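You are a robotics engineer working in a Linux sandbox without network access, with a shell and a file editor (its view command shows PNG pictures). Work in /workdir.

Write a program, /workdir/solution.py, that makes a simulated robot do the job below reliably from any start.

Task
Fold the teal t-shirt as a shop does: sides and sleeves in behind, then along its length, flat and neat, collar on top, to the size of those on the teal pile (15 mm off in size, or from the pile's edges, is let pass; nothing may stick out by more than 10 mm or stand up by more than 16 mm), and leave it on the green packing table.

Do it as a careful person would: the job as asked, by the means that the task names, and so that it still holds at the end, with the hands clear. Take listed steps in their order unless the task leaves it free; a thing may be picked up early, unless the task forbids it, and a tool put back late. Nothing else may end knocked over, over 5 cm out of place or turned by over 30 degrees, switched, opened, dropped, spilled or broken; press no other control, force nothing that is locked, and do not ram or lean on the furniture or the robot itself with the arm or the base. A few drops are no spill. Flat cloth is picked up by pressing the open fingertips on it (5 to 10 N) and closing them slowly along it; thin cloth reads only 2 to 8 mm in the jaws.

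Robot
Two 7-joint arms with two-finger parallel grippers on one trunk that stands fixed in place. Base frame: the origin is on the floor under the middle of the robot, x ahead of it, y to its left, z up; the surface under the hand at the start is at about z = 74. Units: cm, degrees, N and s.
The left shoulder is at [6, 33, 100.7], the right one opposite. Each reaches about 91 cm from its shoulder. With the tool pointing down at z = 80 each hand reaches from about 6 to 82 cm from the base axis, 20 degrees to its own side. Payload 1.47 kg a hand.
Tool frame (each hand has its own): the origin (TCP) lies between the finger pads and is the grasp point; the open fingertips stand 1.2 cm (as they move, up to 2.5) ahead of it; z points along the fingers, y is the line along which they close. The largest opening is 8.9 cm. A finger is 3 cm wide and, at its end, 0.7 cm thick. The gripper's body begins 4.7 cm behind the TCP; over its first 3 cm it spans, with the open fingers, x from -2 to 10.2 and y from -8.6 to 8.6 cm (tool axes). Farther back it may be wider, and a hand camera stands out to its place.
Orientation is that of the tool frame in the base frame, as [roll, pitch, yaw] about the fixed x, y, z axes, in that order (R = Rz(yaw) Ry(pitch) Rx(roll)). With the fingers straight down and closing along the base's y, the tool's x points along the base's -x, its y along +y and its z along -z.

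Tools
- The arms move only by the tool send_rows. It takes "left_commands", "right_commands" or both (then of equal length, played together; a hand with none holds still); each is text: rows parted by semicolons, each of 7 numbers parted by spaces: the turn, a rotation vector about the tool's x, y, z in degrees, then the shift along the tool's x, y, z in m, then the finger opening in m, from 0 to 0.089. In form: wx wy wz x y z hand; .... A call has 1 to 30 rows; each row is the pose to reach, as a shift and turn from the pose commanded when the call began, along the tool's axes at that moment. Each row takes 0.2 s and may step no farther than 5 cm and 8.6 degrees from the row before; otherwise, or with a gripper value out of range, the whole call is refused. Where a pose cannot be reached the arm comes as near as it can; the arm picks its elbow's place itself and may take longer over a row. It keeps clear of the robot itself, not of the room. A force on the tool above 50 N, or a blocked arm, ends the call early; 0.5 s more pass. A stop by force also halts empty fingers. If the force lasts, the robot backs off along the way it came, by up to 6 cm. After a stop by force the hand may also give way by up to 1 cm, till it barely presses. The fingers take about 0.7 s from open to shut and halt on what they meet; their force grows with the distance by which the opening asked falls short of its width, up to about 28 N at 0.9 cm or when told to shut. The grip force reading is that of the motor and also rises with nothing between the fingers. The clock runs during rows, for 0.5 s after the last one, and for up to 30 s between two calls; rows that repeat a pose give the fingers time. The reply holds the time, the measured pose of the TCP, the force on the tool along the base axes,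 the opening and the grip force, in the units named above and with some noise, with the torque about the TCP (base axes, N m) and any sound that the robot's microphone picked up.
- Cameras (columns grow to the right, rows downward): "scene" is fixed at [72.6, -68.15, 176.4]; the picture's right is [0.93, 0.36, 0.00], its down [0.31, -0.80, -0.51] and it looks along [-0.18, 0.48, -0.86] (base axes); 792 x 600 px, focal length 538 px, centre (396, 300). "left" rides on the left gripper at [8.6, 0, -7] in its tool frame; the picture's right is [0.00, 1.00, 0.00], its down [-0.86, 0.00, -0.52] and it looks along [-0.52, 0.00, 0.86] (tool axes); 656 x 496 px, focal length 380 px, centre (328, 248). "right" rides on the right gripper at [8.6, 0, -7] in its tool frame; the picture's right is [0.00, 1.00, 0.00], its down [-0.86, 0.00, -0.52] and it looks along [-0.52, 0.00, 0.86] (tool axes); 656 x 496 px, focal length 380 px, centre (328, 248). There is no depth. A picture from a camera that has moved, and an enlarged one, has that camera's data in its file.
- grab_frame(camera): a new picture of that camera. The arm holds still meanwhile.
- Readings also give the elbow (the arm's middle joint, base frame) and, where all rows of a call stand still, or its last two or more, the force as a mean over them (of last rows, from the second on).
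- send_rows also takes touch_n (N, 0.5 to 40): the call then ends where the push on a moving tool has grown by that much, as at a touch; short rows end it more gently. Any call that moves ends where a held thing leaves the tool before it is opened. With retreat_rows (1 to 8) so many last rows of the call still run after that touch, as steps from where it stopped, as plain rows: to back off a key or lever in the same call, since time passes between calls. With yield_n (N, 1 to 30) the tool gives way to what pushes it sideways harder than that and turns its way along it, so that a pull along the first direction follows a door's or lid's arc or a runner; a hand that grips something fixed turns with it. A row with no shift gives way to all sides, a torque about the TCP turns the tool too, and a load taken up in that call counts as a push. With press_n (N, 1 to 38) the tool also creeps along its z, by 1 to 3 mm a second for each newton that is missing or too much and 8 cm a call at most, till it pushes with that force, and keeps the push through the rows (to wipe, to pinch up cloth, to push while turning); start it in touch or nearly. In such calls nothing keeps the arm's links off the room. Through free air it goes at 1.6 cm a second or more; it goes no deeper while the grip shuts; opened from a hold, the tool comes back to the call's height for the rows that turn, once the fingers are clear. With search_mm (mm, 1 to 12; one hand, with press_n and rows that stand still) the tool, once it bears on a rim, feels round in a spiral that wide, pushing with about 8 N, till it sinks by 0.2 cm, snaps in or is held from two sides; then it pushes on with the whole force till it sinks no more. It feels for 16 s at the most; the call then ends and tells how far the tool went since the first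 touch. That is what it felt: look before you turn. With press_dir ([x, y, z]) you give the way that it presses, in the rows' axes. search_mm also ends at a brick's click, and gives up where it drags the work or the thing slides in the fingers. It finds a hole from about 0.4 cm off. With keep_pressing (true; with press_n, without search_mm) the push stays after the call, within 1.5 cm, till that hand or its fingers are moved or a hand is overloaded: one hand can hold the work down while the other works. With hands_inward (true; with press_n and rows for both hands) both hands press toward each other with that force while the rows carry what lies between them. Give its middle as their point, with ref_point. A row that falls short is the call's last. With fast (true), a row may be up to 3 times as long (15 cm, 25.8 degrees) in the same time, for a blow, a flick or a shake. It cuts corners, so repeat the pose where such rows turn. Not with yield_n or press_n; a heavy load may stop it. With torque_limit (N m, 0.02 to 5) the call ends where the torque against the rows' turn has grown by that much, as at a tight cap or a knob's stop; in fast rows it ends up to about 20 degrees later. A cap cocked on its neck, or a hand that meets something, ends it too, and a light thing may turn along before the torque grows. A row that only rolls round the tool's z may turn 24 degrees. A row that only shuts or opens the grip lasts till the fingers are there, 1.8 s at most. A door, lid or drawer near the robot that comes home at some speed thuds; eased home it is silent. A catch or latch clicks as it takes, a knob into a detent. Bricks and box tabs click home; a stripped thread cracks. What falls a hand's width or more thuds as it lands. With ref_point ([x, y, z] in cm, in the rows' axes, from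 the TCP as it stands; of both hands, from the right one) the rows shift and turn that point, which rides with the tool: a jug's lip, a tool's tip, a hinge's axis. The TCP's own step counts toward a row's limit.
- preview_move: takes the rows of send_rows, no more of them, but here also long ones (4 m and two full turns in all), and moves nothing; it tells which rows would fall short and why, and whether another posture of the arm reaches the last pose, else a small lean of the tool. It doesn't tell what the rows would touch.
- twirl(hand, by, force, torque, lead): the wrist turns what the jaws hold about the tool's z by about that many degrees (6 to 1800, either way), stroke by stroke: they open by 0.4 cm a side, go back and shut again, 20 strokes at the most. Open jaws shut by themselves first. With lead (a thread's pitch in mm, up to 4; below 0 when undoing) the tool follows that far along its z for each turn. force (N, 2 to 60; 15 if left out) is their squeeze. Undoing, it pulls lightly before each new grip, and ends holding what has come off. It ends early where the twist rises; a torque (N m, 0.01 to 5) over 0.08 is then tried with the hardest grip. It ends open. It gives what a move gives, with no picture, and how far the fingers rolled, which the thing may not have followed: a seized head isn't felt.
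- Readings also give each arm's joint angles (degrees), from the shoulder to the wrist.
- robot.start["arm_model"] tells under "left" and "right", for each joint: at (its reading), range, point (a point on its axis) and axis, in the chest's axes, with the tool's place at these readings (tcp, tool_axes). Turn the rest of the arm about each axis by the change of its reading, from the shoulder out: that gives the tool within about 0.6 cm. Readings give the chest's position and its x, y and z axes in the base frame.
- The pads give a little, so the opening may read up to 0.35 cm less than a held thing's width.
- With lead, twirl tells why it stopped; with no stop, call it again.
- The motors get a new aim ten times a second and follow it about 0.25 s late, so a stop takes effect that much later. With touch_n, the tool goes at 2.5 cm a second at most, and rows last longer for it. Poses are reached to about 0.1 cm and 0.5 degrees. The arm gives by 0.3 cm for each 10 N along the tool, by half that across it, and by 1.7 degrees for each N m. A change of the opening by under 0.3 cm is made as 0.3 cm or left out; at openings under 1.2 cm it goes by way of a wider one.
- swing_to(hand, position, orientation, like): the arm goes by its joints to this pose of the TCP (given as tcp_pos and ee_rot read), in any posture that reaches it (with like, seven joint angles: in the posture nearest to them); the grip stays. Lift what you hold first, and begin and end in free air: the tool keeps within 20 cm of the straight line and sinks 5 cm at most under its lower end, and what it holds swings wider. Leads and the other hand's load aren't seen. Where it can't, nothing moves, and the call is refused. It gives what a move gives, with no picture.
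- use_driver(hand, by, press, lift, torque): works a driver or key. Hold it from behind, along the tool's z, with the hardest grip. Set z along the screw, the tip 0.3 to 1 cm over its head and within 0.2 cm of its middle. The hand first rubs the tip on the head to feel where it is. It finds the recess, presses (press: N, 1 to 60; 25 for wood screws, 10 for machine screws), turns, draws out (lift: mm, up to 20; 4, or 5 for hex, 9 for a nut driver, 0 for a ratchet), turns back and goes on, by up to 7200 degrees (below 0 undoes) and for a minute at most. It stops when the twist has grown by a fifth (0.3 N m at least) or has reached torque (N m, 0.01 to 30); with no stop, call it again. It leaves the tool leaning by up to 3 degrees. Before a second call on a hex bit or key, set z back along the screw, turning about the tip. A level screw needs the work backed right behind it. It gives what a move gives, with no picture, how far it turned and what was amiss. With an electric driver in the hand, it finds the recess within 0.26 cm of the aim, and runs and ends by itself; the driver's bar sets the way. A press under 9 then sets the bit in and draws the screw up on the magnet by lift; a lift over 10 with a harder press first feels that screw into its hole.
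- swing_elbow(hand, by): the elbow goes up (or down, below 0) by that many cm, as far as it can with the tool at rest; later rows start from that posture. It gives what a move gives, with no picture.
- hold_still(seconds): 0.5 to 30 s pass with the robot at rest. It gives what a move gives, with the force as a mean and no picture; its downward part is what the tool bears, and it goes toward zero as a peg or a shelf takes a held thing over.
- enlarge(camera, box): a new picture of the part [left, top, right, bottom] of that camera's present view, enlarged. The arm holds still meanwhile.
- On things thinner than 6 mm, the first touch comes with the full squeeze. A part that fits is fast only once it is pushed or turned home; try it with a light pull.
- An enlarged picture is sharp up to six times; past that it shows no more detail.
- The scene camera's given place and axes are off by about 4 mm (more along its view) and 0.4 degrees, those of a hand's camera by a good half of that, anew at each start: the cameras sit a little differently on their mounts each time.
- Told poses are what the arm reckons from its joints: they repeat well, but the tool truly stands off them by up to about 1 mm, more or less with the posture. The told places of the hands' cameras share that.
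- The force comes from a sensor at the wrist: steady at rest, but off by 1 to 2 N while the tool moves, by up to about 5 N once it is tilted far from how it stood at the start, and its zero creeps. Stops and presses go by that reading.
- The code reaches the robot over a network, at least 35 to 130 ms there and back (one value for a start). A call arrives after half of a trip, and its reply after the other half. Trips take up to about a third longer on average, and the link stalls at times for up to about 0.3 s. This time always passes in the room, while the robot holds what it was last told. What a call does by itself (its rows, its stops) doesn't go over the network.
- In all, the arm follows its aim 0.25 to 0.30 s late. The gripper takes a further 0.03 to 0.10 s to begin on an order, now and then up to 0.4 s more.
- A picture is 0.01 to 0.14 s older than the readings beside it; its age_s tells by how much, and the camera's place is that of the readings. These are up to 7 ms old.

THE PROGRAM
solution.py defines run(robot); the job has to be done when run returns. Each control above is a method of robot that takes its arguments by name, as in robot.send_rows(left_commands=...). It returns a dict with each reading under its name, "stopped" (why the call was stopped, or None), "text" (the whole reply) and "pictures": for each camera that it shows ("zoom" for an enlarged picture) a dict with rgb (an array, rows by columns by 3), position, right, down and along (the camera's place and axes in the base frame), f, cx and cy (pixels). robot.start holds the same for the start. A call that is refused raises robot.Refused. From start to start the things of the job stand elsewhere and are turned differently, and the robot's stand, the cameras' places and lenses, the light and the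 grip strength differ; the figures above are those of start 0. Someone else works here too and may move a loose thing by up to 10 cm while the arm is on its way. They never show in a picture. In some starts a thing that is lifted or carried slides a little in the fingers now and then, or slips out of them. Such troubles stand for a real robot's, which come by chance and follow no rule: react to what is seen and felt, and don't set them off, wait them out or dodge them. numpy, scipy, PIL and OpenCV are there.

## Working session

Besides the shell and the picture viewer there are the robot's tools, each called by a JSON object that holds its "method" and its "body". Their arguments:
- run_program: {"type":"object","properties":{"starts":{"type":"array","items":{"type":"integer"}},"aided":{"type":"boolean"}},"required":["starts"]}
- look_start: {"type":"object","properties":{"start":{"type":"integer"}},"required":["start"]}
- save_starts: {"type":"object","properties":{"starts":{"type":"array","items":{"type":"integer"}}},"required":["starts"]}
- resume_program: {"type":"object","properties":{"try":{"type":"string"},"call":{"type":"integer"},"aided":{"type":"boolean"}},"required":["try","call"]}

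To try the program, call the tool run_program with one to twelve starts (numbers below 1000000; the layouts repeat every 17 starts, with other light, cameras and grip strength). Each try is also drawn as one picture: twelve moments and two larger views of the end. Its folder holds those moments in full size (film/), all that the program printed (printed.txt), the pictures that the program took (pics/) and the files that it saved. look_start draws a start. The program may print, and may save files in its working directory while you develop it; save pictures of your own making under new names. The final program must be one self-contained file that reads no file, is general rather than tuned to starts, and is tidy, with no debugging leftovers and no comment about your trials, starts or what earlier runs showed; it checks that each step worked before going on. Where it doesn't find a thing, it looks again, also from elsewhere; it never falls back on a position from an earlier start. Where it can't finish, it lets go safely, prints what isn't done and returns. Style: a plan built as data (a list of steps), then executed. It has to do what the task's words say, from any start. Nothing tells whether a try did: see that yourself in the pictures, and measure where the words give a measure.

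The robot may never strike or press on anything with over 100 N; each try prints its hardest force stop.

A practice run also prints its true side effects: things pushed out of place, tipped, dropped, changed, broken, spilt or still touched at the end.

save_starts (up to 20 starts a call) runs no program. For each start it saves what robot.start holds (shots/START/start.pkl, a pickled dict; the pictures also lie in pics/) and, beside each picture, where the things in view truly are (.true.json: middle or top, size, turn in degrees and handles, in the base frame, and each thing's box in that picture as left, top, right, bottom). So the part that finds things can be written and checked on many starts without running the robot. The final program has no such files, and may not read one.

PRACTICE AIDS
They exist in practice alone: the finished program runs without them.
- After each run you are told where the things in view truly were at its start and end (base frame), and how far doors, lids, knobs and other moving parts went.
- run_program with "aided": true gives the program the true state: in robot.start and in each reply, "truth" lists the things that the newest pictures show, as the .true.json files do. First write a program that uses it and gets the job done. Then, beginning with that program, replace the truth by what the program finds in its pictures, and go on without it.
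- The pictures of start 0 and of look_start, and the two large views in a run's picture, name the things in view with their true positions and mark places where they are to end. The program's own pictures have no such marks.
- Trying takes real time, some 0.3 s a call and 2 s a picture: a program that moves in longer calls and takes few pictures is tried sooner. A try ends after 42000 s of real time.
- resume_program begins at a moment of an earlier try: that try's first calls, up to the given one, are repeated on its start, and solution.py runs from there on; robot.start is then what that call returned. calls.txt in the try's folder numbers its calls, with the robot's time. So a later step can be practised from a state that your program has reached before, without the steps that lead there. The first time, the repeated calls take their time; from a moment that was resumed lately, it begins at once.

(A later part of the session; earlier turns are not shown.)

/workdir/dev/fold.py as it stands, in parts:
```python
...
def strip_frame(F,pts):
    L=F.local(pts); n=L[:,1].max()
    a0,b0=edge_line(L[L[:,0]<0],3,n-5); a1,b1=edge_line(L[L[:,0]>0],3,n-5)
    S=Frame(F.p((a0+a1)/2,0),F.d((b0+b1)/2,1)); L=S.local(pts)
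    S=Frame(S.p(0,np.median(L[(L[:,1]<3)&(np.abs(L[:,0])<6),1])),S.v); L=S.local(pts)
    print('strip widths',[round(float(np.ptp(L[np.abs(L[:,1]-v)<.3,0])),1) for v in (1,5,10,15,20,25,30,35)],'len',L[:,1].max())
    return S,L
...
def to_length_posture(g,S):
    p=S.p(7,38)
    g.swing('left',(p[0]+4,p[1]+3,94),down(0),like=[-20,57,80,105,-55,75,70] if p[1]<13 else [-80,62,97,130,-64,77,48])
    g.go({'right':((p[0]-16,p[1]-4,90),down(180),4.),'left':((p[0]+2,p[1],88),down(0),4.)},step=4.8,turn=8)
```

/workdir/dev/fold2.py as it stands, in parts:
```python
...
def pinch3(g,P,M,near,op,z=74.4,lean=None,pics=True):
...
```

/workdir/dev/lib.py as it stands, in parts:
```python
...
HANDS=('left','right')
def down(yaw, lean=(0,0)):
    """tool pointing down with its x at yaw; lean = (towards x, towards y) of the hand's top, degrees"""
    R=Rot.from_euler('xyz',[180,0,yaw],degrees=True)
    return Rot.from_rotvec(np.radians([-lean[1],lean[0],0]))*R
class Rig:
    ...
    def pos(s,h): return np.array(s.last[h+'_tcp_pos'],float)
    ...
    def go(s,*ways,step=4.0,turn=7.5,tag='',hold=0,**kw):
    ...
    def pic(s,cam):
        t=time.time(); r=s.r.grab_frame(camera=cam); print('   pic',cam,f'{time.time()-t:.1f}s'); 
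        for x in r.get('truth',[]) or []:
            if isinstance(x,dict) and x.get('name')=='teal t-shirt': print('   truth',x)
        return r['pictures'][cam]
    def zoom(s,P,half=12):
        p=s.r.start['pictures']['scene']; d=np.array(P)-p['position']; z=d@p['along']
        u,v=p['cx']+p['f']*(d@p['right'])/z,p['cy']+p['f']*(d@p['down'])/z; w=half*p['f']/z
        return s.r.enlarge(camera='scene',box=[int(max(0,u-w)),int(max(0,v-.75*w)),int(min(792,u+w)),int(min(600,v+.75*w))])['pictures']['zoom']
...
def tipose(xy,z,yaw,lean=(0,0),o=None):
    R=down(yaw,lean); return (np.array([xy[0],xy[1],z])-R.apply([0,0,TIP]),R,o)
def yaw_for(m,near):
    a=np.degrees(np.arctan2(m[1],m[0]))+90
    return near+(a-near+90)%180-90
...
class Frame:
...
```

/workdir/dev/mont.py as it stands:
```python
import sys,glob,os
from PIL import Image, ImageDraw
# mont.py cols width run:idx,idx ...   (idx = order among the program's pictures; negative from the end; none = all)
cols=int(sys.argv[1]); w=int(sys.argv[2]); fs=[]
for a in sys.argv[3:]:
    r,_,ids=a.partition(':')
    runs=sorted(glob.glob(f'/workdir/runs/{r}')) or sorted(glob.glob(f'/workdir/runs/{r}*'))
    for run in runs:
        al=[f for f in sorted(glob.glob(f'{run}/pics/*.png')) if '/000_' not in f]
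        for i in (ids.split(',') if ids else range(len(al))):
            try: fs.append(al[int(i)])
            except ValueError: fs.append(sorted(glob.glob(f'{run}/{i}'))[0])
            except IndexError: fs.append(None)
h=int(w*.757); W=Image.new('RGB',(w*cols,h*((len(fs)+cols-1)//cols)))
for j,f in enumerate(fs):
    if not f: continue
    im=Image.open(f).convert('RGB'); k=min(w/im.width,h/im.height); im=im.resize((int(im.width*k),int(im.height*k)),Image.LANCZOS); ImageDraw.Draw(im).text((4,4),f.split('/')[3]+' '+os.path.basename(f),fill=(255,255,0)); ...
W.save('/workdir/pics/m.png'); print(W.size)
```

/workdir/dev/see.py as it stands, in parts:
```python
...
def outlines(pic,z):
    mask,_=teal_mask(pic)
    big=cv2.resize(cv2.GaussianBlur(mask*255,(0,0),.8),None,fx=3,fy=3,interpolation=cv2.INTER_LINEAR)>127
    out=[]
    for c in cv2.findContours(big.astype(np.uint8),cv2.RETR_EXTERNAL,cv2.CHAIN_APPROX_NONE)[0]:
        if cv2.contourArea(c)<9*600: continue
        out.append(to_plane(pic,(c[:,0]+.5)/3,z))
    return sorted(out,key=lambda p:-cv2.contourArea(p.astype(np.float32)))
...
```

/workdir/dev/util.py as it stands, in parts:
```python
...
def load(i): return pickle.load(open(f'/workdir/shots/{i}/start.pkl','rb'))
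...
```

View /workdir/pics/s.png

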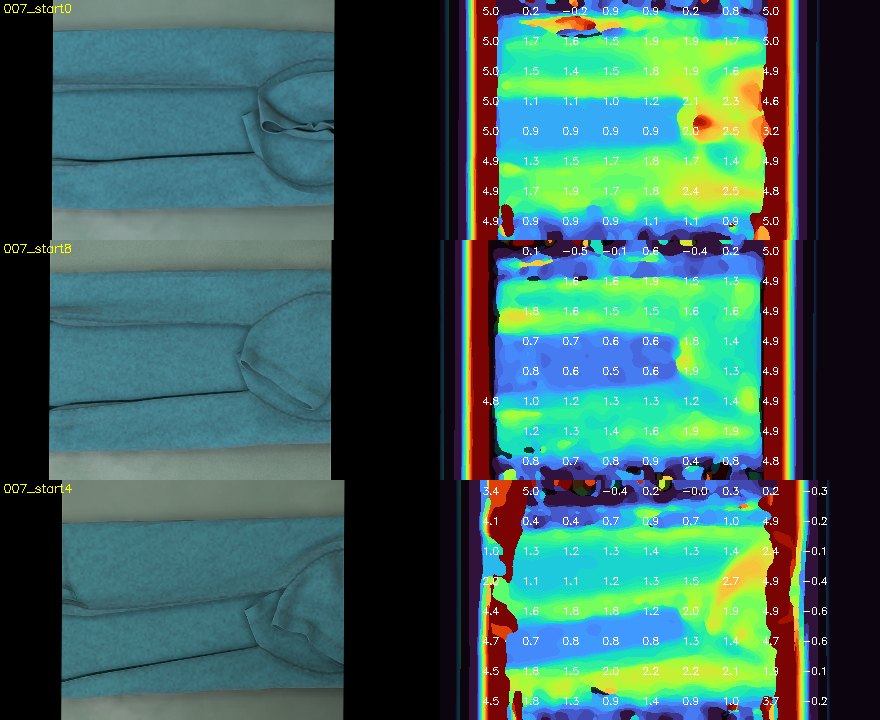

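View /workdir/pics/m.png

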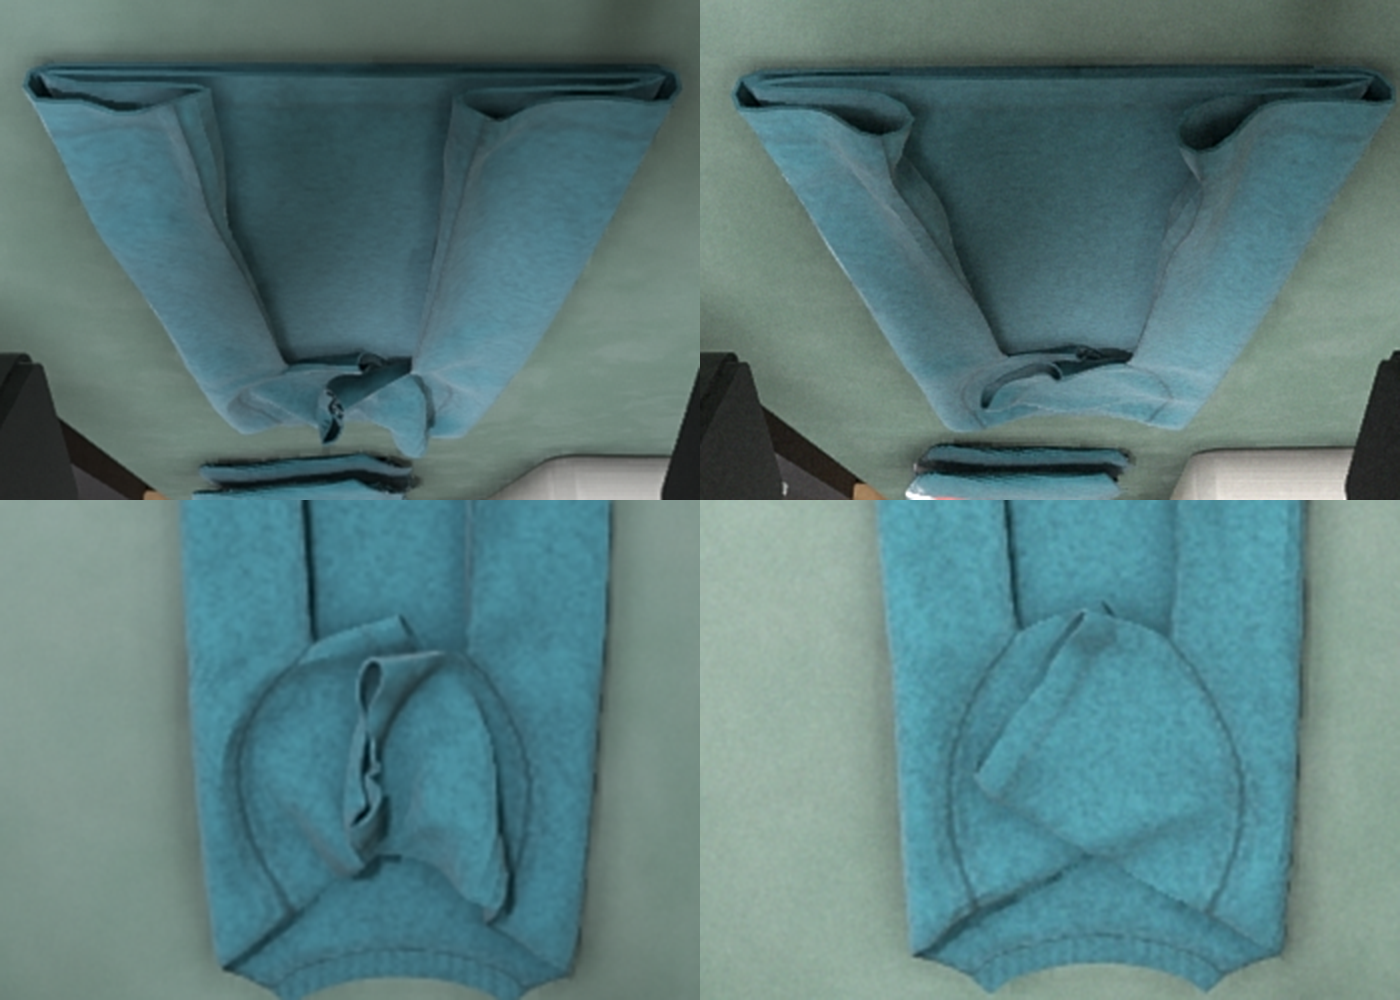

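```bash
cd /workdir; cat runs/007_start8/calls.txt | tr '\n' ';'; cat >> dev/fold2.py <<'E'
def length_fold3(g,S,L,V):
    opening,slope,top,z1,over,lean1=[V[k] for k in ('open','slope','top','z1','over','lean')]
    near={'left':0,'right':180}; side={'left':1,'right':-1}
    def m_of(h,a): a=np.radians(a); return np.array([-side[h]*np.sin(a),-np.cos(a)])
    P={}
    for h in HANDS:
        K=L*[side[h],1]; half=np.median(K[(K[:,0]>0)&(np.abs(K[:,1]-33)<2),0])
        ue=max(half-1.4,7.3); m=m_of(h,slope); t=np.array([m[1],-m[0]])
        E=np.array([side[h]*ue,38.]); c=L[(np.abs((L-E)@t)<1.5)&(L[:,1]>30)]
        E=E+m*np.percentile((c-E)@m,30); P[h]=E+m*(opening+V['lap']); print(h,half,E,P[h])
    n=L[:,1].max()
    pinch3(g,{h:S.p(*P[h]) for h in HANDS},{h:S.d(*m_of(h,slope)) for h in HANDS},near,{h:opening for h in HANDS},z=74.7)
    def pose(h,p,a,z,lean,o=None):
        m=S.d(*m_of(h,a)); return tipose(S.p(*p),z,yaw_for(m,near[h]),-lean*S.v,o)
    end={h:np.array([P[h][0],n-P[h][1]-over]) for h in HANDS}; print('end',end)
    ways=[]
    for t in np.linspace(0,1,21)[1:]:
        s=(1-np.cos(np.pi*t))/2; a=slope*(1-2*s)
        z=74.9+(z1-74.9)*t+top*np.sin(np.pi*t)
        ways.append({h:pose(h,P[h]+(end[h]-P[h])*s-m_of(h,a)*.2,a,z,lean1*s) for h in HANDS})
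    g.go(*ways[:12],tag='up'); g.zoom((*S.p(0,18),78),18)
    g.go(*ways[12:],tag='over'); g.pic('left'); g.pic('right')
    ways=[]
    for d,dz,o in V['rel']:
        ways.append({h:pose(h,end[h]+[0,.2-d],-slope,z1+dz,lean1,o) for h in HANDS})
    g.go(*ways,tag='release')
def final_look2(g,S):
    c=S.p(0,9.5)
    g.go({h:(g.pos(h)*[1,1,0]+[0,0,90],None,None) for h in HANDS},{'left':((c[0]+22,c[1]+12,98),down(0),8.9),'right':((c[0]-1,c[1]-4,98),down(180,(-25,0)),8.9)},step=4.8,turn=8)
    p=g.pic('right')
    g.go({'right':((c[0]-1,c[1]+4,98),down(180,(-25,0)),8.9)}); g.pic('right')
    g.go({'right':((c[0]-12,c[1]-12,100),down(180),8.9)}); g.zoom((*c,75),14)
def variant(n):
    import os
    f='/workdir/dev/counter'; k=int(open(f).read()); open(f,'w').write(str(k+1)); return k%n
E
cat > dev/e7.py <<'E'
REL=((.7,0,0),(1.4,0,2.0),(2.1,-.2,3.),(3,-.3,3.),(4,-.3,3.),(5,-.3,3),(5.7,1,3),(6,4,3))
VAR=[dict(open=3.5,lap=-.3,slope=12,top=8,z1=76.3,over=0,lean=0,rel=REL),
     dict(open=3.5,lap=-.3,slope=12,top=14,z1=76.3,over=0,lean=0,rel=REL)]
def run(robot):
    g=Rig(robot); V=VAR[variant(len(VAR))]; print(V)
    pts=outlines(g.pic('left'),74.6)[0]; S,L=strip_frame(Frame((41,33),(0,-1)),pts)
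    to_length_posture(g,S); length_fold3(g,S,L,V); final_look2(g,S)
E
echo 0 > dev/counter; cat dev/lib.py dev/see.py dev/fold.py dev/fold2.py dev/e7.py > solution.py
```

```text
1 2.3 s swing_to;2 5.3 s swing_to;3 5.4 s grab_frame;4 7.9 s send_rows;5 9.4 s send_rows;6 11.8 s send_rows;7 11.9 s grab_frame;8 12.0 s grab_frame;9 14.3 s send_rows;10 18.1 s send_rows;11 18.2 s grab_frame;12 18.4 s grab_frame;13 20.6 s send_rows;14 23.6 s send_rows;15 23.8 s grab_frame;16 25.2 s swing_to;17 28.3 s send_rows;18 29.8 s send_rows;19 32.2 s send_rows;20 32.3 s grab_frame;21 32.5 s grab_frame;22 34.1 s send_rows;23 38.1 s send_rows;24 38.2 s grab_frame;25 38.3 s grab_frame;26 40.9 s send_rows;27 43.6 s send_rows;28 43.7 s grab_frame;29 44.9 s send_rows;30 45.0 s enlarge;31 46.3 s send_rows;32 46.4 s enlarge;33 48.6 s send_rows;34 48.8 s grab_frame;
```

{"method": "resume_program", "body": {"try": "runs/007_start8", "call": 27, "aided": true}}

```text
start 8: the program ran to its end; ended at 68 s after 21 calls; force stops 0; side effects: none; picture: runs/008_start8/film.png
truly, at the start (base frame, cm): green packing table top [52.4, 8.0, 74.0], turned 90.0 degrees; teal t-shirt middle [47.7, 12.6, 74.2], its own corners (two of the hem, then the upper outer ends) [[32.9, 33.2, 74.2], [63.0, 32.8, 74.3], [70.6, 2.1, 74.3], [24.5, 2.7, 74.3]], the middle of its top edge [47.5, -5.5, 74.2], 100% lying open; folded teal t-shirt middle [36.7, -23.5, 77.0], turned -104.0 degrees; white laundry tub middle [65.0, -31.7, 78.2], turned -87.0 degrees; yellow polishing cloth middle [68.5, 55.1, 76.3], its own corners [[65.3, 56.4, 74.7], [66.2, 48.8, 74.1], [70.3, 59.1, 78.3], [73.0, 69.0, 73.7]], 22% lying open
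truly, at the end (base frame, cm): green packing table top [52.4, 8.0, 74.0], turned 90.0 degrees; teal t-shirt middle [41.0, 23.3, 75.1], its own corners (two of the hem, then the upper outer ends) [[35.7, 32.9, 75.1], [44.5, 32.4, 75.4], [36.9, 24.2, 74.5], [45.0, 25.1, 75.3]], the middle of its top edge [40.7, 32.6, 74.7], 29% lying open; yellow polishing cloth middle [68.5, 55.1, 76.3], its own corners [[65.3, 56.4, 74.7], [66.2, 48.8, 74.1], [70.3, 59.1, 78.3], [73.0, 69.0, 73.7]], 22% lying open; folded teal t-shirt middle [36.7, -23.5, 77.0], turned -104.0 degrees; folded teal t-shirt middle [37.1, -23.1, 75.0], turned -106.0 degrees
2], 'corners': [[31.5, 32.8, 75.2], [32.1, 14.9, 76.2], [50.3, 16.3, 74.7], [49.8, 33.0, 75.4]], 'top_z': 77.9, 'own_corners': [[35.8, 32.8, 75.3], [44.6, 32.2, 75.9], [36.9, 24.2, 74.5], [44.9, 25.0, 75.2]], 'lies_open': 0.29, 'neck': [40.9, 27.9, 76.0]}
   pic right 3.0s
   truth {'name': 'teal t-shirt', 'centre': [41.0, 23.2, 75.2], 'corners': [[31.5, 32.8, 75.2], [32.1, 14.9, 76.2], [50.3, 16.3, 74.7], [49.8, 33.0, 75.4]], 'top_z': 77.9, 'own_corners': [[35.8, 32.8, 75.3], [44.6, 32.2, 75.9], [36.9, 24.2, 74.5], [44.9, 25.0, 75.2]], 'lies_open': 0.29, 'neck': [40.9, 27.9, 76.0]}
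[release] t=62.8 real=245 stop=None pics=[]
     left [47.15, 34.87, 79.76] [180.0, 0.1, -10.7] F [-0.4, 0.0, 0.0] gap 2.97 gf 0.1 q [-84.9, 57.6, 86.2, 134.7, -67.9, 65.5, 33.2]
     right [33.97, 33.65, 78.38] [-179.8, -0.2, -166.5] F [-0.3, 0.1, 0.1] gap 2.97 gf 0.0 q [66.8, 77.2, 2.1, 23.9, -2.1, 79.3, -125.9]
[] t=63.6 real=256 stop=None pics=[]
     left [47.22, 34.89, 83.24] [-179.9, 0.0, -10.7] F [-0.1, 0.1, 0.0] gap 2.97 gf 0.0 q [-87.5, 56.0, 92.0, 134.0, -63.0, 68.5, 31.2]
     right [33.87, 33.39, 81.0] [-179.6, -0.4, -166.5] F [-0.4, -0.7, -1.6] gap 2.97 gf 0.0 q [66.8, 74.1, 1.8, 25.2, -1.7, 81.3, -125.9]
   pic right 1.2s
   truth {'name': 'teal t-shirt', 'centre': [41.0, 23.3, 75.1], 'corners': [[31.5, 32.8, 75.2], [32.2, 14.9, 76.1], [50.4, 16.3, 74.7], [50.1, 33.1, 75.1]], 'top_z': 77.6, 'own_corners': [[35.7, 32.9, 75.1], [44.5, 32.4, 75.4], [36.9, 24.2, 74.5], [45.0, 25.1, 75.3]], 'lies_open': 0.29, 'neck': [40.7, 32.6, 74.7]}
[] t=66.2 real=260 stop=None pics=[]
     left [47.2, 34.86, 83.2] [180.0, 0.2, -10.7] F [0.2, 0.1, 0.0] gap 2.97 gf 0.1 q [-87.4, 56.0, 91.9, 134.0, -63.0, 68.5, 31.2]
     right [39.76, 28.18, 98.21] [179.9, 25.4, 179.7] F [-0.2, -0.2, -0.2] gap 8.89 gf 0.1 q [75.6, 40.4, -12.5, 63.4, -16.4, 67.4, -107.9]
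   pic right 0.6s
   truth {'name': 'teal t-shirt', 'centre': [41.0, 23.3, 75.1], 'corners': [[31.5, 32.8, 75.2], [32.2, 14.9, 76.1], [50.4, 16.3, 74.7], [50.1, 33.1, 75.1]], 'top_z': 77.6, 'own_corners': [[35.7, 32.9, 75.1], [44.5, 32.4, 75.4], [36.9, 24.2, 74.5], [45.0, 25.1, 75.3]], 'lies_open': 0.29, 'neck': [40.7, 32.6, 74.7]}
[] t=68.0 real=262 stop=None pics=[]
     left [47.2, 34.87, 83.2] [180.0, 0.2, -10.7] F [0.1, 0.1, 0.0] gap 2.97 gf 0.0 q [-87.4, 56.0, 91.9, 134.0, -62.9, 68.5, 31.2]
     right [28.73, 12.26, 99.93] [179.8, -0.1, -180.0] F [-0.1, 0.3, -0.3] gap 8.89 gf 0.0 q [68.7, 5.8, -5.7, 104.7, 0.8, 69.3, -117.2]
```

{"method": "resume_program", "body": {"try": "runs/007_start8", "call": 27, "aided": true}}

```text
start 8: the program ran to its end; ended at 71 s after 21 calls; force stops 0; side effects: none; picture: runs/009_start8/film.png
truly, at the start (base frame, cm): green packing table top [52.4, 8.0, 74.0], turned 90.0 degrees; teal t-shirt middle [47.7, 12.6, 74.2], its own corners (two of the hem, then the upper outer ends) [[32.9, 33.2, 74.2], [63.0, 32.8, 74.3], [70.6, 2.1, 74.3], [24.5, 2.7, 74.3]], the middle of its top edge [47.5, -5.5, 74.2], 100% lying open; folded teal t-shirt middle [36.7, -23.5, 77.0], turned -104.0 degrees; white laundry tub middle [65.0, -31.7, 78.2], turned -87.0 degrees; yellow polishing cloth middle [68.5, 55.1, 76.3], its own corners [[65.3, 56.4, 74.7], [66.2, 48.8, 74.1], [70.3, 59.1, 78.3], [73.0, 69.0, 73.7]], 22% lying open
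truly, at the end (base frame, cm): green packing table top [52.4, 8.0, 74.0], turned 90.0 degrees; teal t-shirt middle [40.7, 24.0, 75.4], its own corners (two of the hem, then the upper outer ends) [[36.1, 32.9, 75.1], [43.5, 31.9, 75.5], [39.3, 27.4, 74.5], [39.2, 25.0, 74.5]], the middle of its top edge [40.6, 33.5, 74.8], 29% lying open; yellow polishing cloth middle [68.5, 55.1, 76.3], its own corners [[65.3, 56.4, 74.7], [66.2, 48.8, 74.1], [70.3, 59.1, 78.3], [73.0, 69.0, 73.7]], 22% lying open; folded teal t-shirt middle [36.7, -23.5, 77.0], turned -104.0 degrees; folded teal t-shirt middle [37.1, -23.1, 75.0], turned -106.0 degrees
 75.3], 'corners': [[32.0, 33.1, 74.4], [32.1, 15.2, 75.3], [50.2, 16.1, 76.5], [49.4, 33.2, 74.6]], 'top_z': 77.8, 'own_corners': [[36.3, 32.3, 76.1], [43.5, 31.4, 75.9], [39.3, 27.5, 74.4], [39.3, 25.0, 74.5]], 'lies_open': 0.28, 'neck': [40.6, 27.9, 76.2]}
   pic right 3.5s
   truth {'name': 'teal t-shirt', 'centre': [40.8, 23.8, 75.3], 'corners': [[32.0, 33.1, 74.4], [32.1, 15.2, 75.3], [50.2, 16.1, 76.5], [49.4, 33.2, 74.6]], 'top_z': 77.8, 'own_corners': [[36.3, 32.3, 76.1], [43.5, 31.4, 75.9], [39.3, 27.5, 74.4], [39.3, 25.0, 74.5]], 'lies_open': 0.28, 'neck': [40.6, 27.9, 76.2]}
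[release] t=64.2 real=281 stop=None pics=[]
     left [47.28, 34.8, 79.72] [179.9, 0.1, -10.6] F [0.0, 0.0, -0.2] gap 3.01 gf 0.1 q [-84.6, 57.0, 85.8, 134.6, -67.5, 64.8, 33.0]
     right [33.89, 33.89, 78.66] [179.9, 0.1, -166.6] F [0.0, 0.3, 0.1] gap 3.01 gf 0.1 q [66.7, 78.0, 3.3, 22.2, -3.3, 79.8, -125.4]
[] t=65.5 real=293 stop=None pics=[]
     left [47.21, 34.81, 86.59] [-180.0, 0.1, -10.6] F [0.0, 0.3, -0.1] gap 3.01 gf 0.1 q [-89.6, 54.9, 97.5, 132.6, -58.5, 71.9, 29.6]
     right [33.8, 33.63, 82.45] [179.8, 0.2, -166.6] F [-0.1, -0.1, 0.0] gap 3.01 gf 0.0 q [67.0, 77.1, 2.3, 17.6, -2.3, 85.1, -125.7]
   pic right 0.7s
   truth {'name': 'teal t-shirt', 'centre': [40.7, 24.0, 75.4], 'corners': [[32.0, 33.1, 74.2], [32.1, 15.2, 75.2], [50.2, 16.0, 76.4], [49.4, 33.1, 74.2]], 'top_z': 77.6, 'own_corners': [[36.1, 32.9, 75.1], [43.5, 31.9, 75.5], [39.3, 27.4, 74.5], [39.2, 25.0, 74.5]], 'lies_open': 0.29, 'neck': [40.6, 33.5, 74.8]}
[] t=68.2 real=296 stop=None pics=[]
     left [47.21, 34.81, 86.58] [-180.0, 0.1, -10.6] F [0.0, 0.2, -0.2] gap 3.01 gf 0.0 q [-89.5, 54.8, 97.4, 132.6, -58.5, 71.9, 29.6]
     right [39.82, 28.26, 97.9] [179.8, 25.2, 180.0] F [0.1, -0.3, 0.0] gap 8.89 gf 0.1 q [75.0, 40.4, -11.6, 63.8, -16.8, 66.9, -107.9]
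   pic right 0.5s
   truth {'name': 'teal t-shirt', 'centre': [40.7, 24.0, 75.4], 'corners': [[32.0, 33.1, 74.2], [32.1, 15.2, 75.2], [50.2, 16.0, 76.4], [49.4, 33.1, 74.2]], 'top_z': 77.6, 'own_corners': [[36.1, 32.9, 75.1], [43.5, 31.9, 75.5], [39.3, 27.4, 74.5], [39.2, 25.0, 74.5]], 'lies_open': 0.29, 'neck': [40.6, 33.5, 74.8]}
[] t=70.8 real=298 stop=None pics=[]
     left [47.22, 34.81, 86.58] [-180.0, 0.1, -10.6] F [0.1, 0.2, 0.0] gap 3.01 gf 0.1 q [-89.5, 54.8, 97.4, 132.6, -58.5, 71.9, 29.6]
     right [28.78, 12.17, 100.08] [-179.9, 0.1, 179.9] F [-0.4, 0.1, 0.0] gap 8.89 gf 0.1 q [67.9, 5.9, -4.8, 104.3, 0.4, 69.9, -116.9]
```

```bash
cd /workdir; python3 dev/mont.py 4 480 008_start8:1,2,3,4,5,6,7,8 009_start8:1,2,3,4,5,6,7,8; grep -A2 '^\[pinch' runs/00[89]*/printed.txt | grep -o 'left.*gf [0-9.]*\|right.*gf [0-9.]*' | cut -c1-140; grep "^end\|^left\|^right" runs/008*/printed.txt
```

```text
(1920, 1452)
left [48.1, -1.3, 76.99] [179.4, 0.0, 13.6] F [-0.1, -2.1, 5.7] gap 0.63 gf 5.2
right [34.87, -1.36, 76.89] [179.9, -0.2, 169.5] F [-0.2, -2.4, 7.3] gap 0.66 gf 6.0
left [48.17, -1.3, 76.98] [179.5, 0.0, 13.5] F [-0.1, -2.0, 5.7] gap 0.59 gf 5.5
right [34.95, -1.32, 76.89] [179.7, 0.0, 169.4] F [-0.5, -3.1, 9.0] gap 0.66 gf 9.0
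left 8.4653636880696 [ 7.26607664 37.84040316] [ 6.60075923 34.71033084]
right 8.612068430701342 [-7.25770028 37.80099548] [-6.59238287 34.67092315]
end {'left': array([6.60075923, 4.50259986]), 'right': array([-6.59238287,  4.54200755])}
```

View /workdir/pics/m.png

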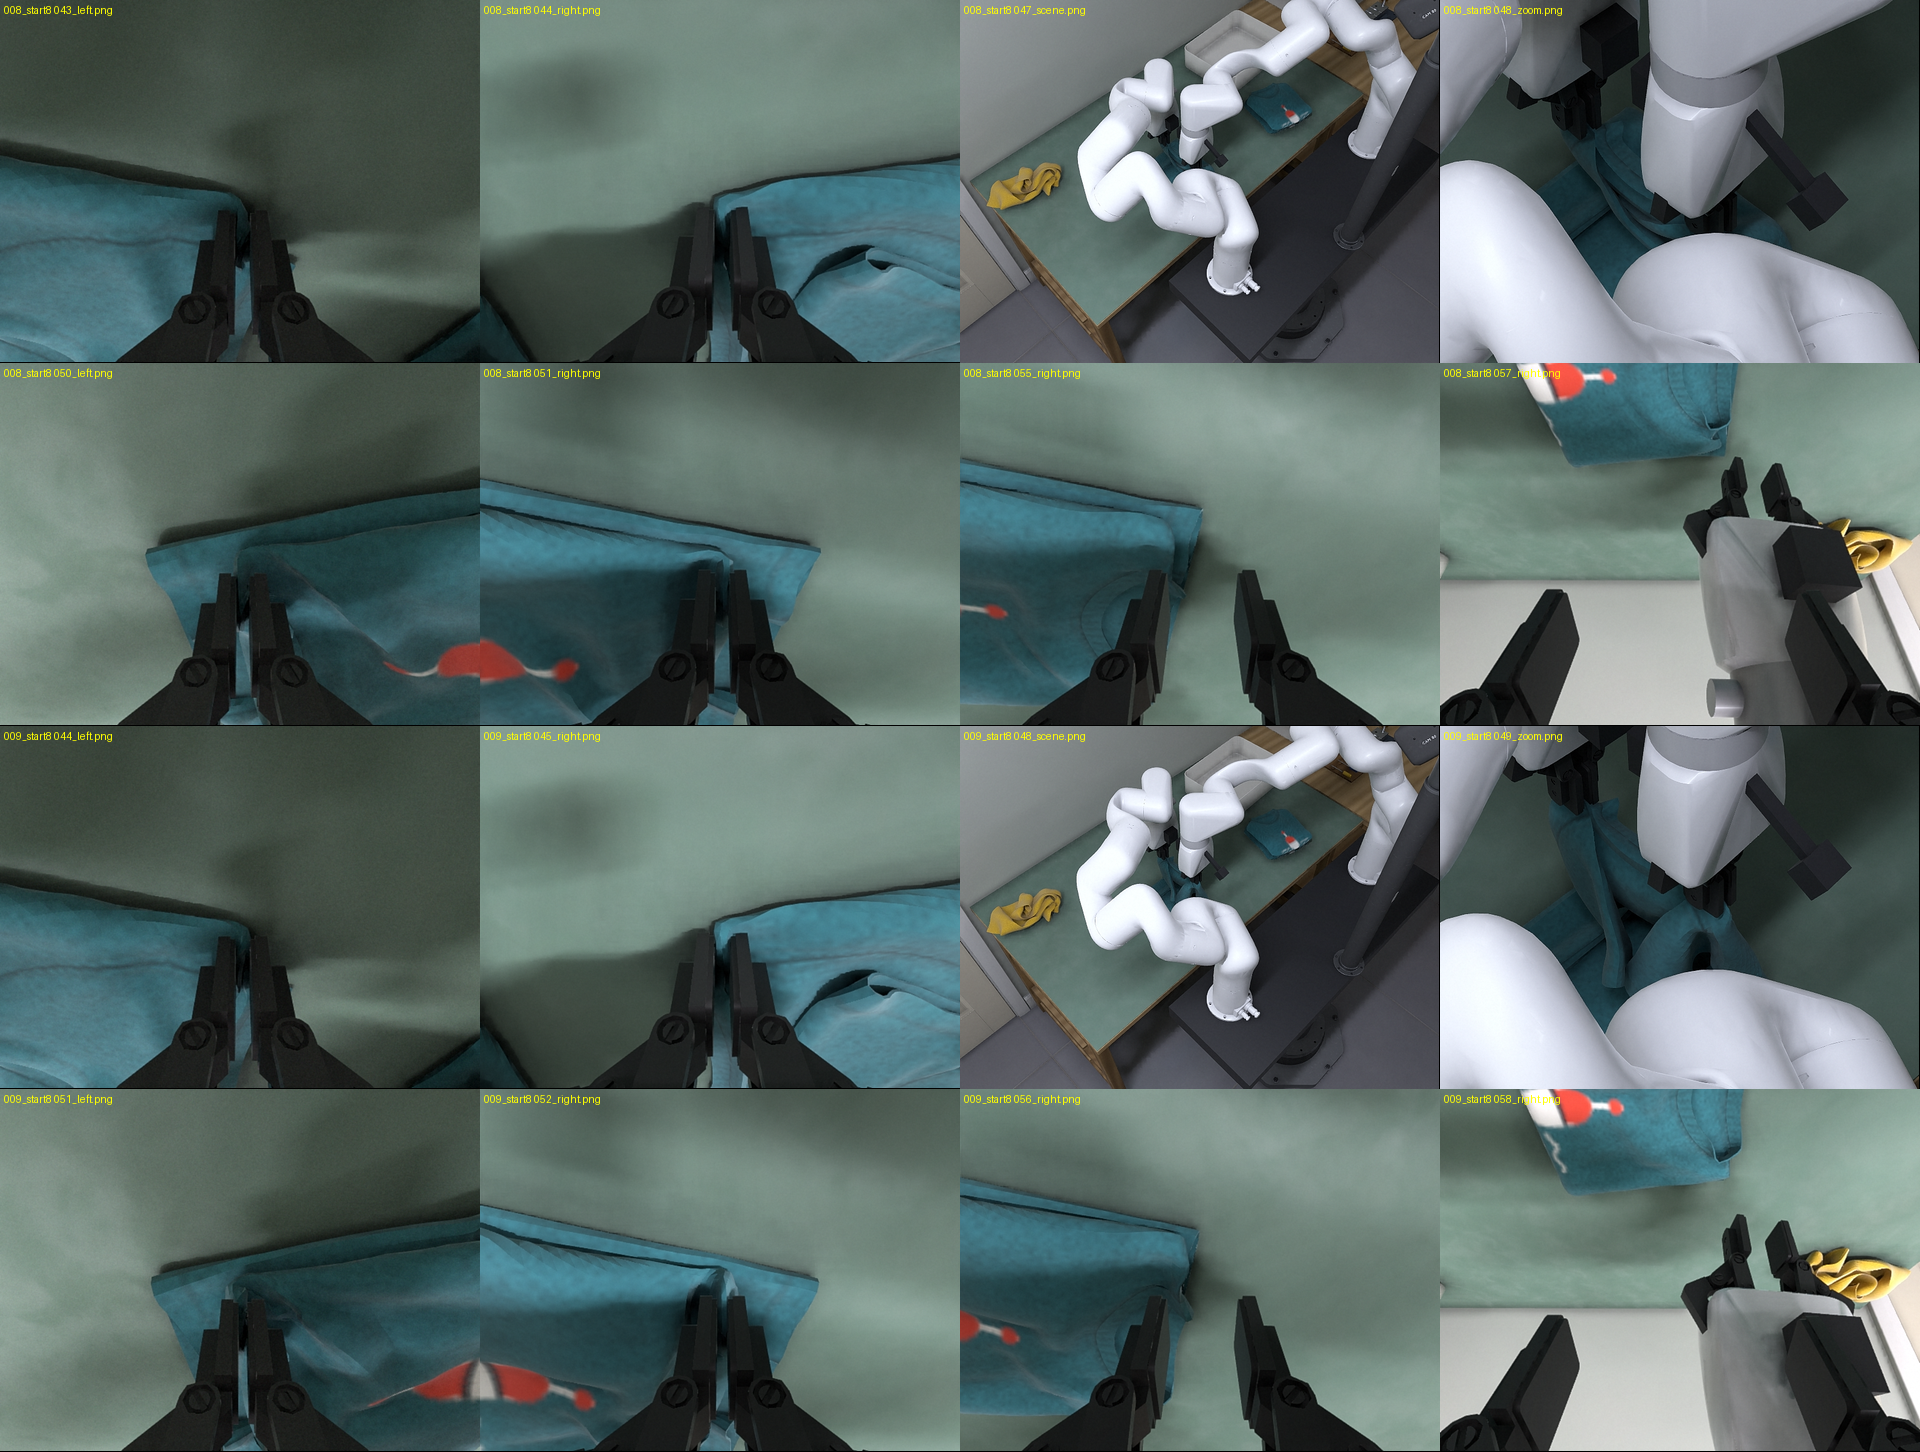

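```bash
cd /workdir; ls runs/008_start8 runs/008_start8/film; python3 - <<'E'
from PIL import Image
import glob
W=Image.new('RGB',(1800,680))
for j,r in enumerate(['008','009']):
    f=sorted(glob.glob(f'/workdir/runs/{r}_start8/pics/*.png'))[-1]
    W.paste(Image.open(f).resize((900,680),Image.LANCZOS),(j*900,0))
W.save('/workdir/pics/m.png')
E
```

```text
runs/008_start8:
calls.txt
film
film.png
pics
printed.txt
solution.py

runs/008_start8/film:
00_0s.png
01_5s.png
02_12s.png
03_24s.png
04_30s.png
05_38s.png
06_44s.png
07_49s.png
08_55s.png
09_63s.png
10_68s.png
11_68s.png
```

View /workdir/pics/m.png

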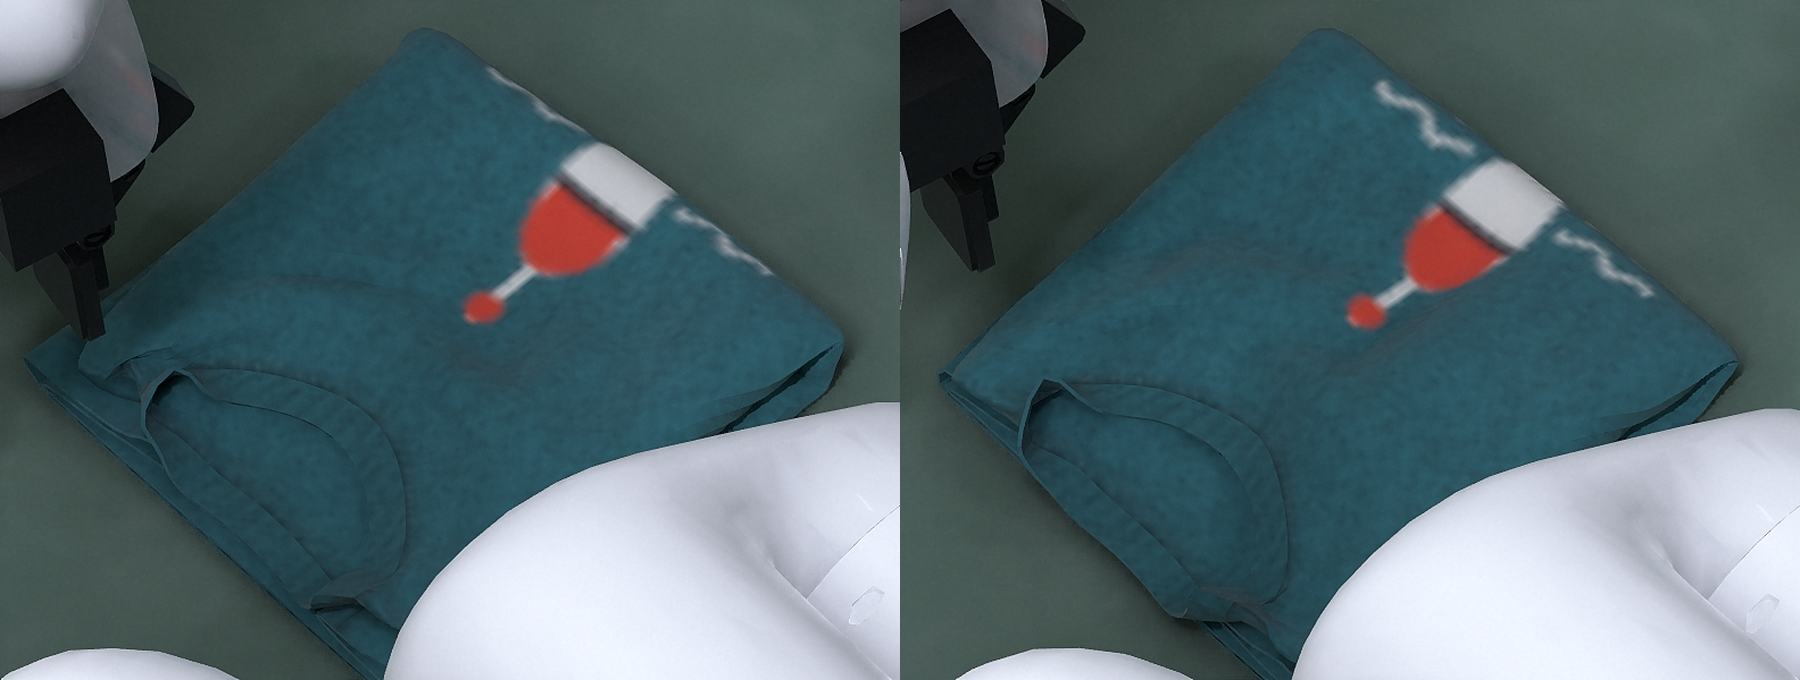

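View /workdir/runs/008_start8/film.png

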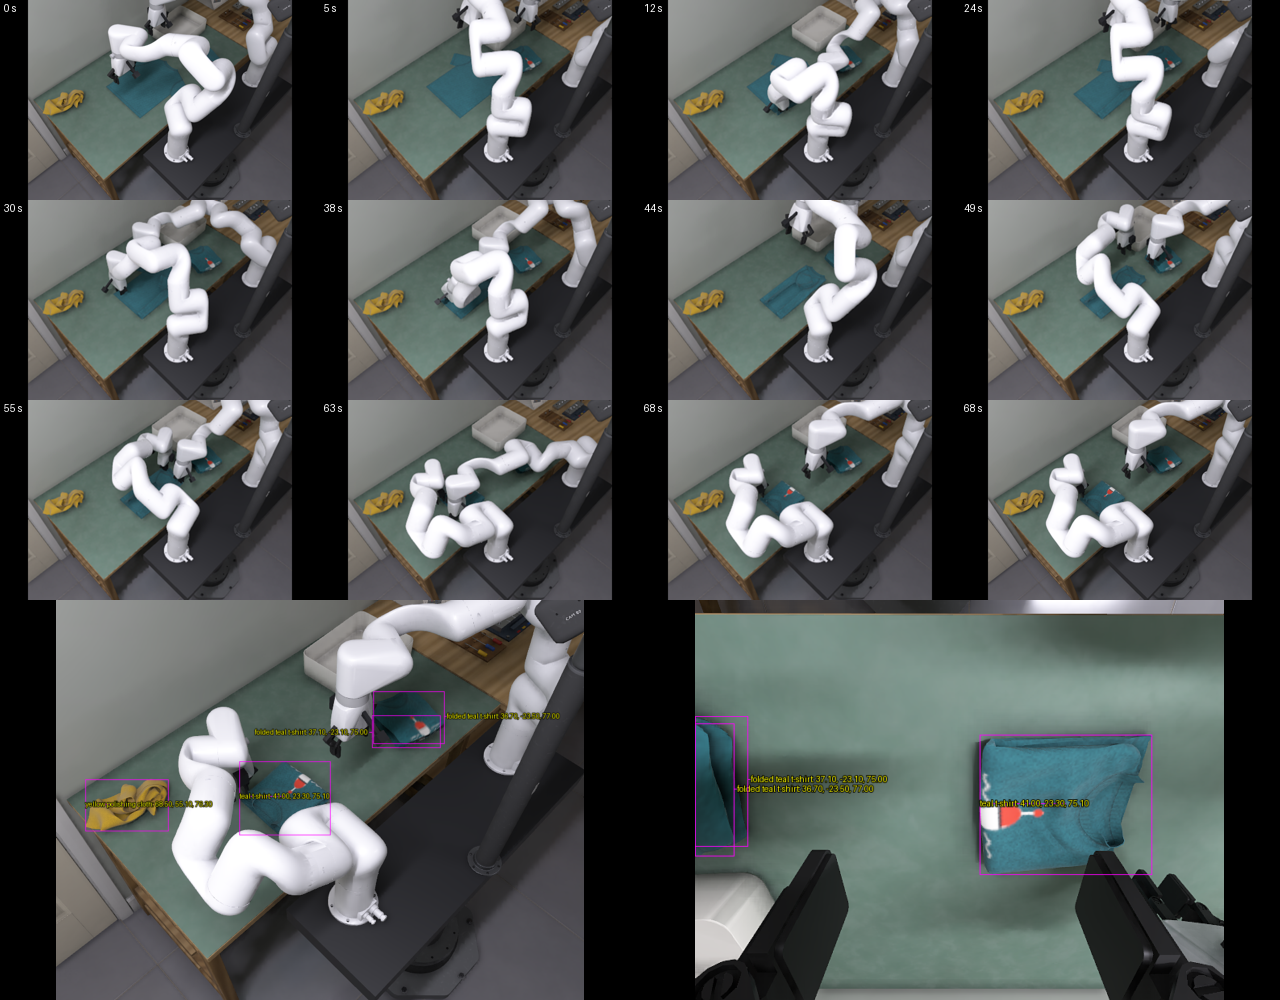

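```bash
cd /workdir; python3 - <<'E'
import json,glob,numpy as np
for i in range(17):
    T={}
    for f in glob.glob(f'shots/{i}/pics/*.true.json'):
        d=json.load(open(f)); d=d if isinstance(d,list) else d.get('things',d)
        for t in d:
            T[(t['name'],round(t.get('centre',t.get('top',[0,0,0]))[2]))]=t
    out=[]
    if i==0: print([ (k,list(v)) for k,v in T.items()])
    for (n,z),t in T.items():
        if 'size' in t and ('folded' in n or 'tub' in n):
            a=np.radians(t.get('turn',t.get('yaw',0))); R=np.array([[np.cos(a),-np.sin(a)],[np.sin(a),np.cos(a)]]); s=np.array(t['size'][:2])/2
            c=np.array([R@(s*k) for k in ((1,1),(1,-1),(-1,1),(-1,-1))])+t['centre'][:2]
            c=c[np.argsort(-c[:,1])][:2]
            if z!=75: out.append(f"{n[:5]} {np.round(c,0).tolist()}")
        if n=='teal t-shirt': out.append(f"shirt {t['centre'][:2]} neck {t['neck'][1]}")
    print(i,sorted(out))
E
```

```text
[(('green packing table', 74), ['name', 'top', 'size', 'yaw']), (('teal t-shirt', 74), ['name', 'centre', 'corners', 'top_z', 'own_corners', 'lies_open', 'neck', 'box']), (('folded teal t-shirt', 77), ['name', 'centre', 'size', 'yaw', 'tilt', 'foot_top_z']), (('folded teal t-shirt', 75), ['name', 'centre', 'size', 'yaw', 'tilt', 'foot_top_z']), (('yellow polishing cloth', 76), ['name', 'centre', 'corners', 'top_z', 'own_corners', 'lies_open', 'box'])]
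0 ['folde [[45.0, -15.0], [25.0, -19.0]]', 'shirt [47.7, 12.5] neck -5.4']
1 ['folde [[46.0, -14.0], [27.0, -15.0]]', 'shirt [47.7, 13.5] neck 31.5', 'white [[75.0, -12.0], [51.0, -14.0]]']
2 ['folde [[27.0, -13.0], [47.0, -16.0]]', 'shirt [47.7, 12.6] neck -5.4', 'white [[55.0, -11.0], [79.0, -13.0]]']
3 ['folde [[32.0, -14.0], [52.0, -15.0]]', 'shirt [52.7, 13.5] neck 31.5']
4 ['folde [[26.0, -15.0], [46.0, -15.0]]', 'shirt [47.7, 12.6] neck -5.5', 'white [[74.0, -10.0], [51.0, -15.0]]']
5 ['folde [[46.0, -14.0], [26.0, -17.0]]', 'shirt [47.7, 13.5] neck 31.5', 'white [[77.0, -9.0], [53.0, -12.0]]']
6 ['folde [[49.0, -13.0], [29.0, -15.0]]', 'shirt [47.7, 13.5] neck 31.5']
7 ['folde [[43.0, -14.0], [24.0, -15.0]]', 'shirt [47.7, 13.5] neck 31.5', 'white [[59.0, -9.0], [83.0, -9.0]]']
8 ['folde [[29.0, -12.0], [49.0, -17.0]]', 'shirt [47.7, 12.6] neck -5.5', 'white [[76.0, -16.0], [52.0, -17.0]]']
9 ['folde [[53.0, -14.0], [33.0, -16.0]]', 'shirt [52.7, 12.5] neck -5.4']
10 ['folde [[46.0, -16.0], [26.0, -18.0]]', 'shirt [47.7, 13.5] neck 31.4', 'white [[77.0, -11.0], [53.0, -15.0]]']
11 ['folde [[50.0, -19.0], [30.0, -20.0]]', 'shirt [52.7, 8.5] neck 26.5']
12 ['folde [[47.0, -13.0], [27.0, -17.0]]', 'shirt [47.7, 13.5] neck 31.5']
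13 ['folde [[44.0, -15.0], [24.0, -16.0]]', 'shirt [47.7, 12.5] neck -5.4', 'white [[75.0, -15.0], [51.0, -17.0]]']
14 ['folde [[43.0, -14.0], [23.0, -15.0]]', 'shirt [47.7, 12.6] neck -5.4', 'white [[58.0, -15.0], [82.0, -17.0]]']
15 ['folde [[43.0, -16.0], [23.0, -17.0]]', 'shirt [47.7, 12.6] neck -5.4', 'white [[77.0, -11.0], [53.0, -12.0]]']
16 ['folde [[28.0, -14.0], [48.0, -15.0]]', 'shirt [47.7, 13.5] neck 31.4', 'white [[59.0, -10.0], [82.0, -13.0]]']
```

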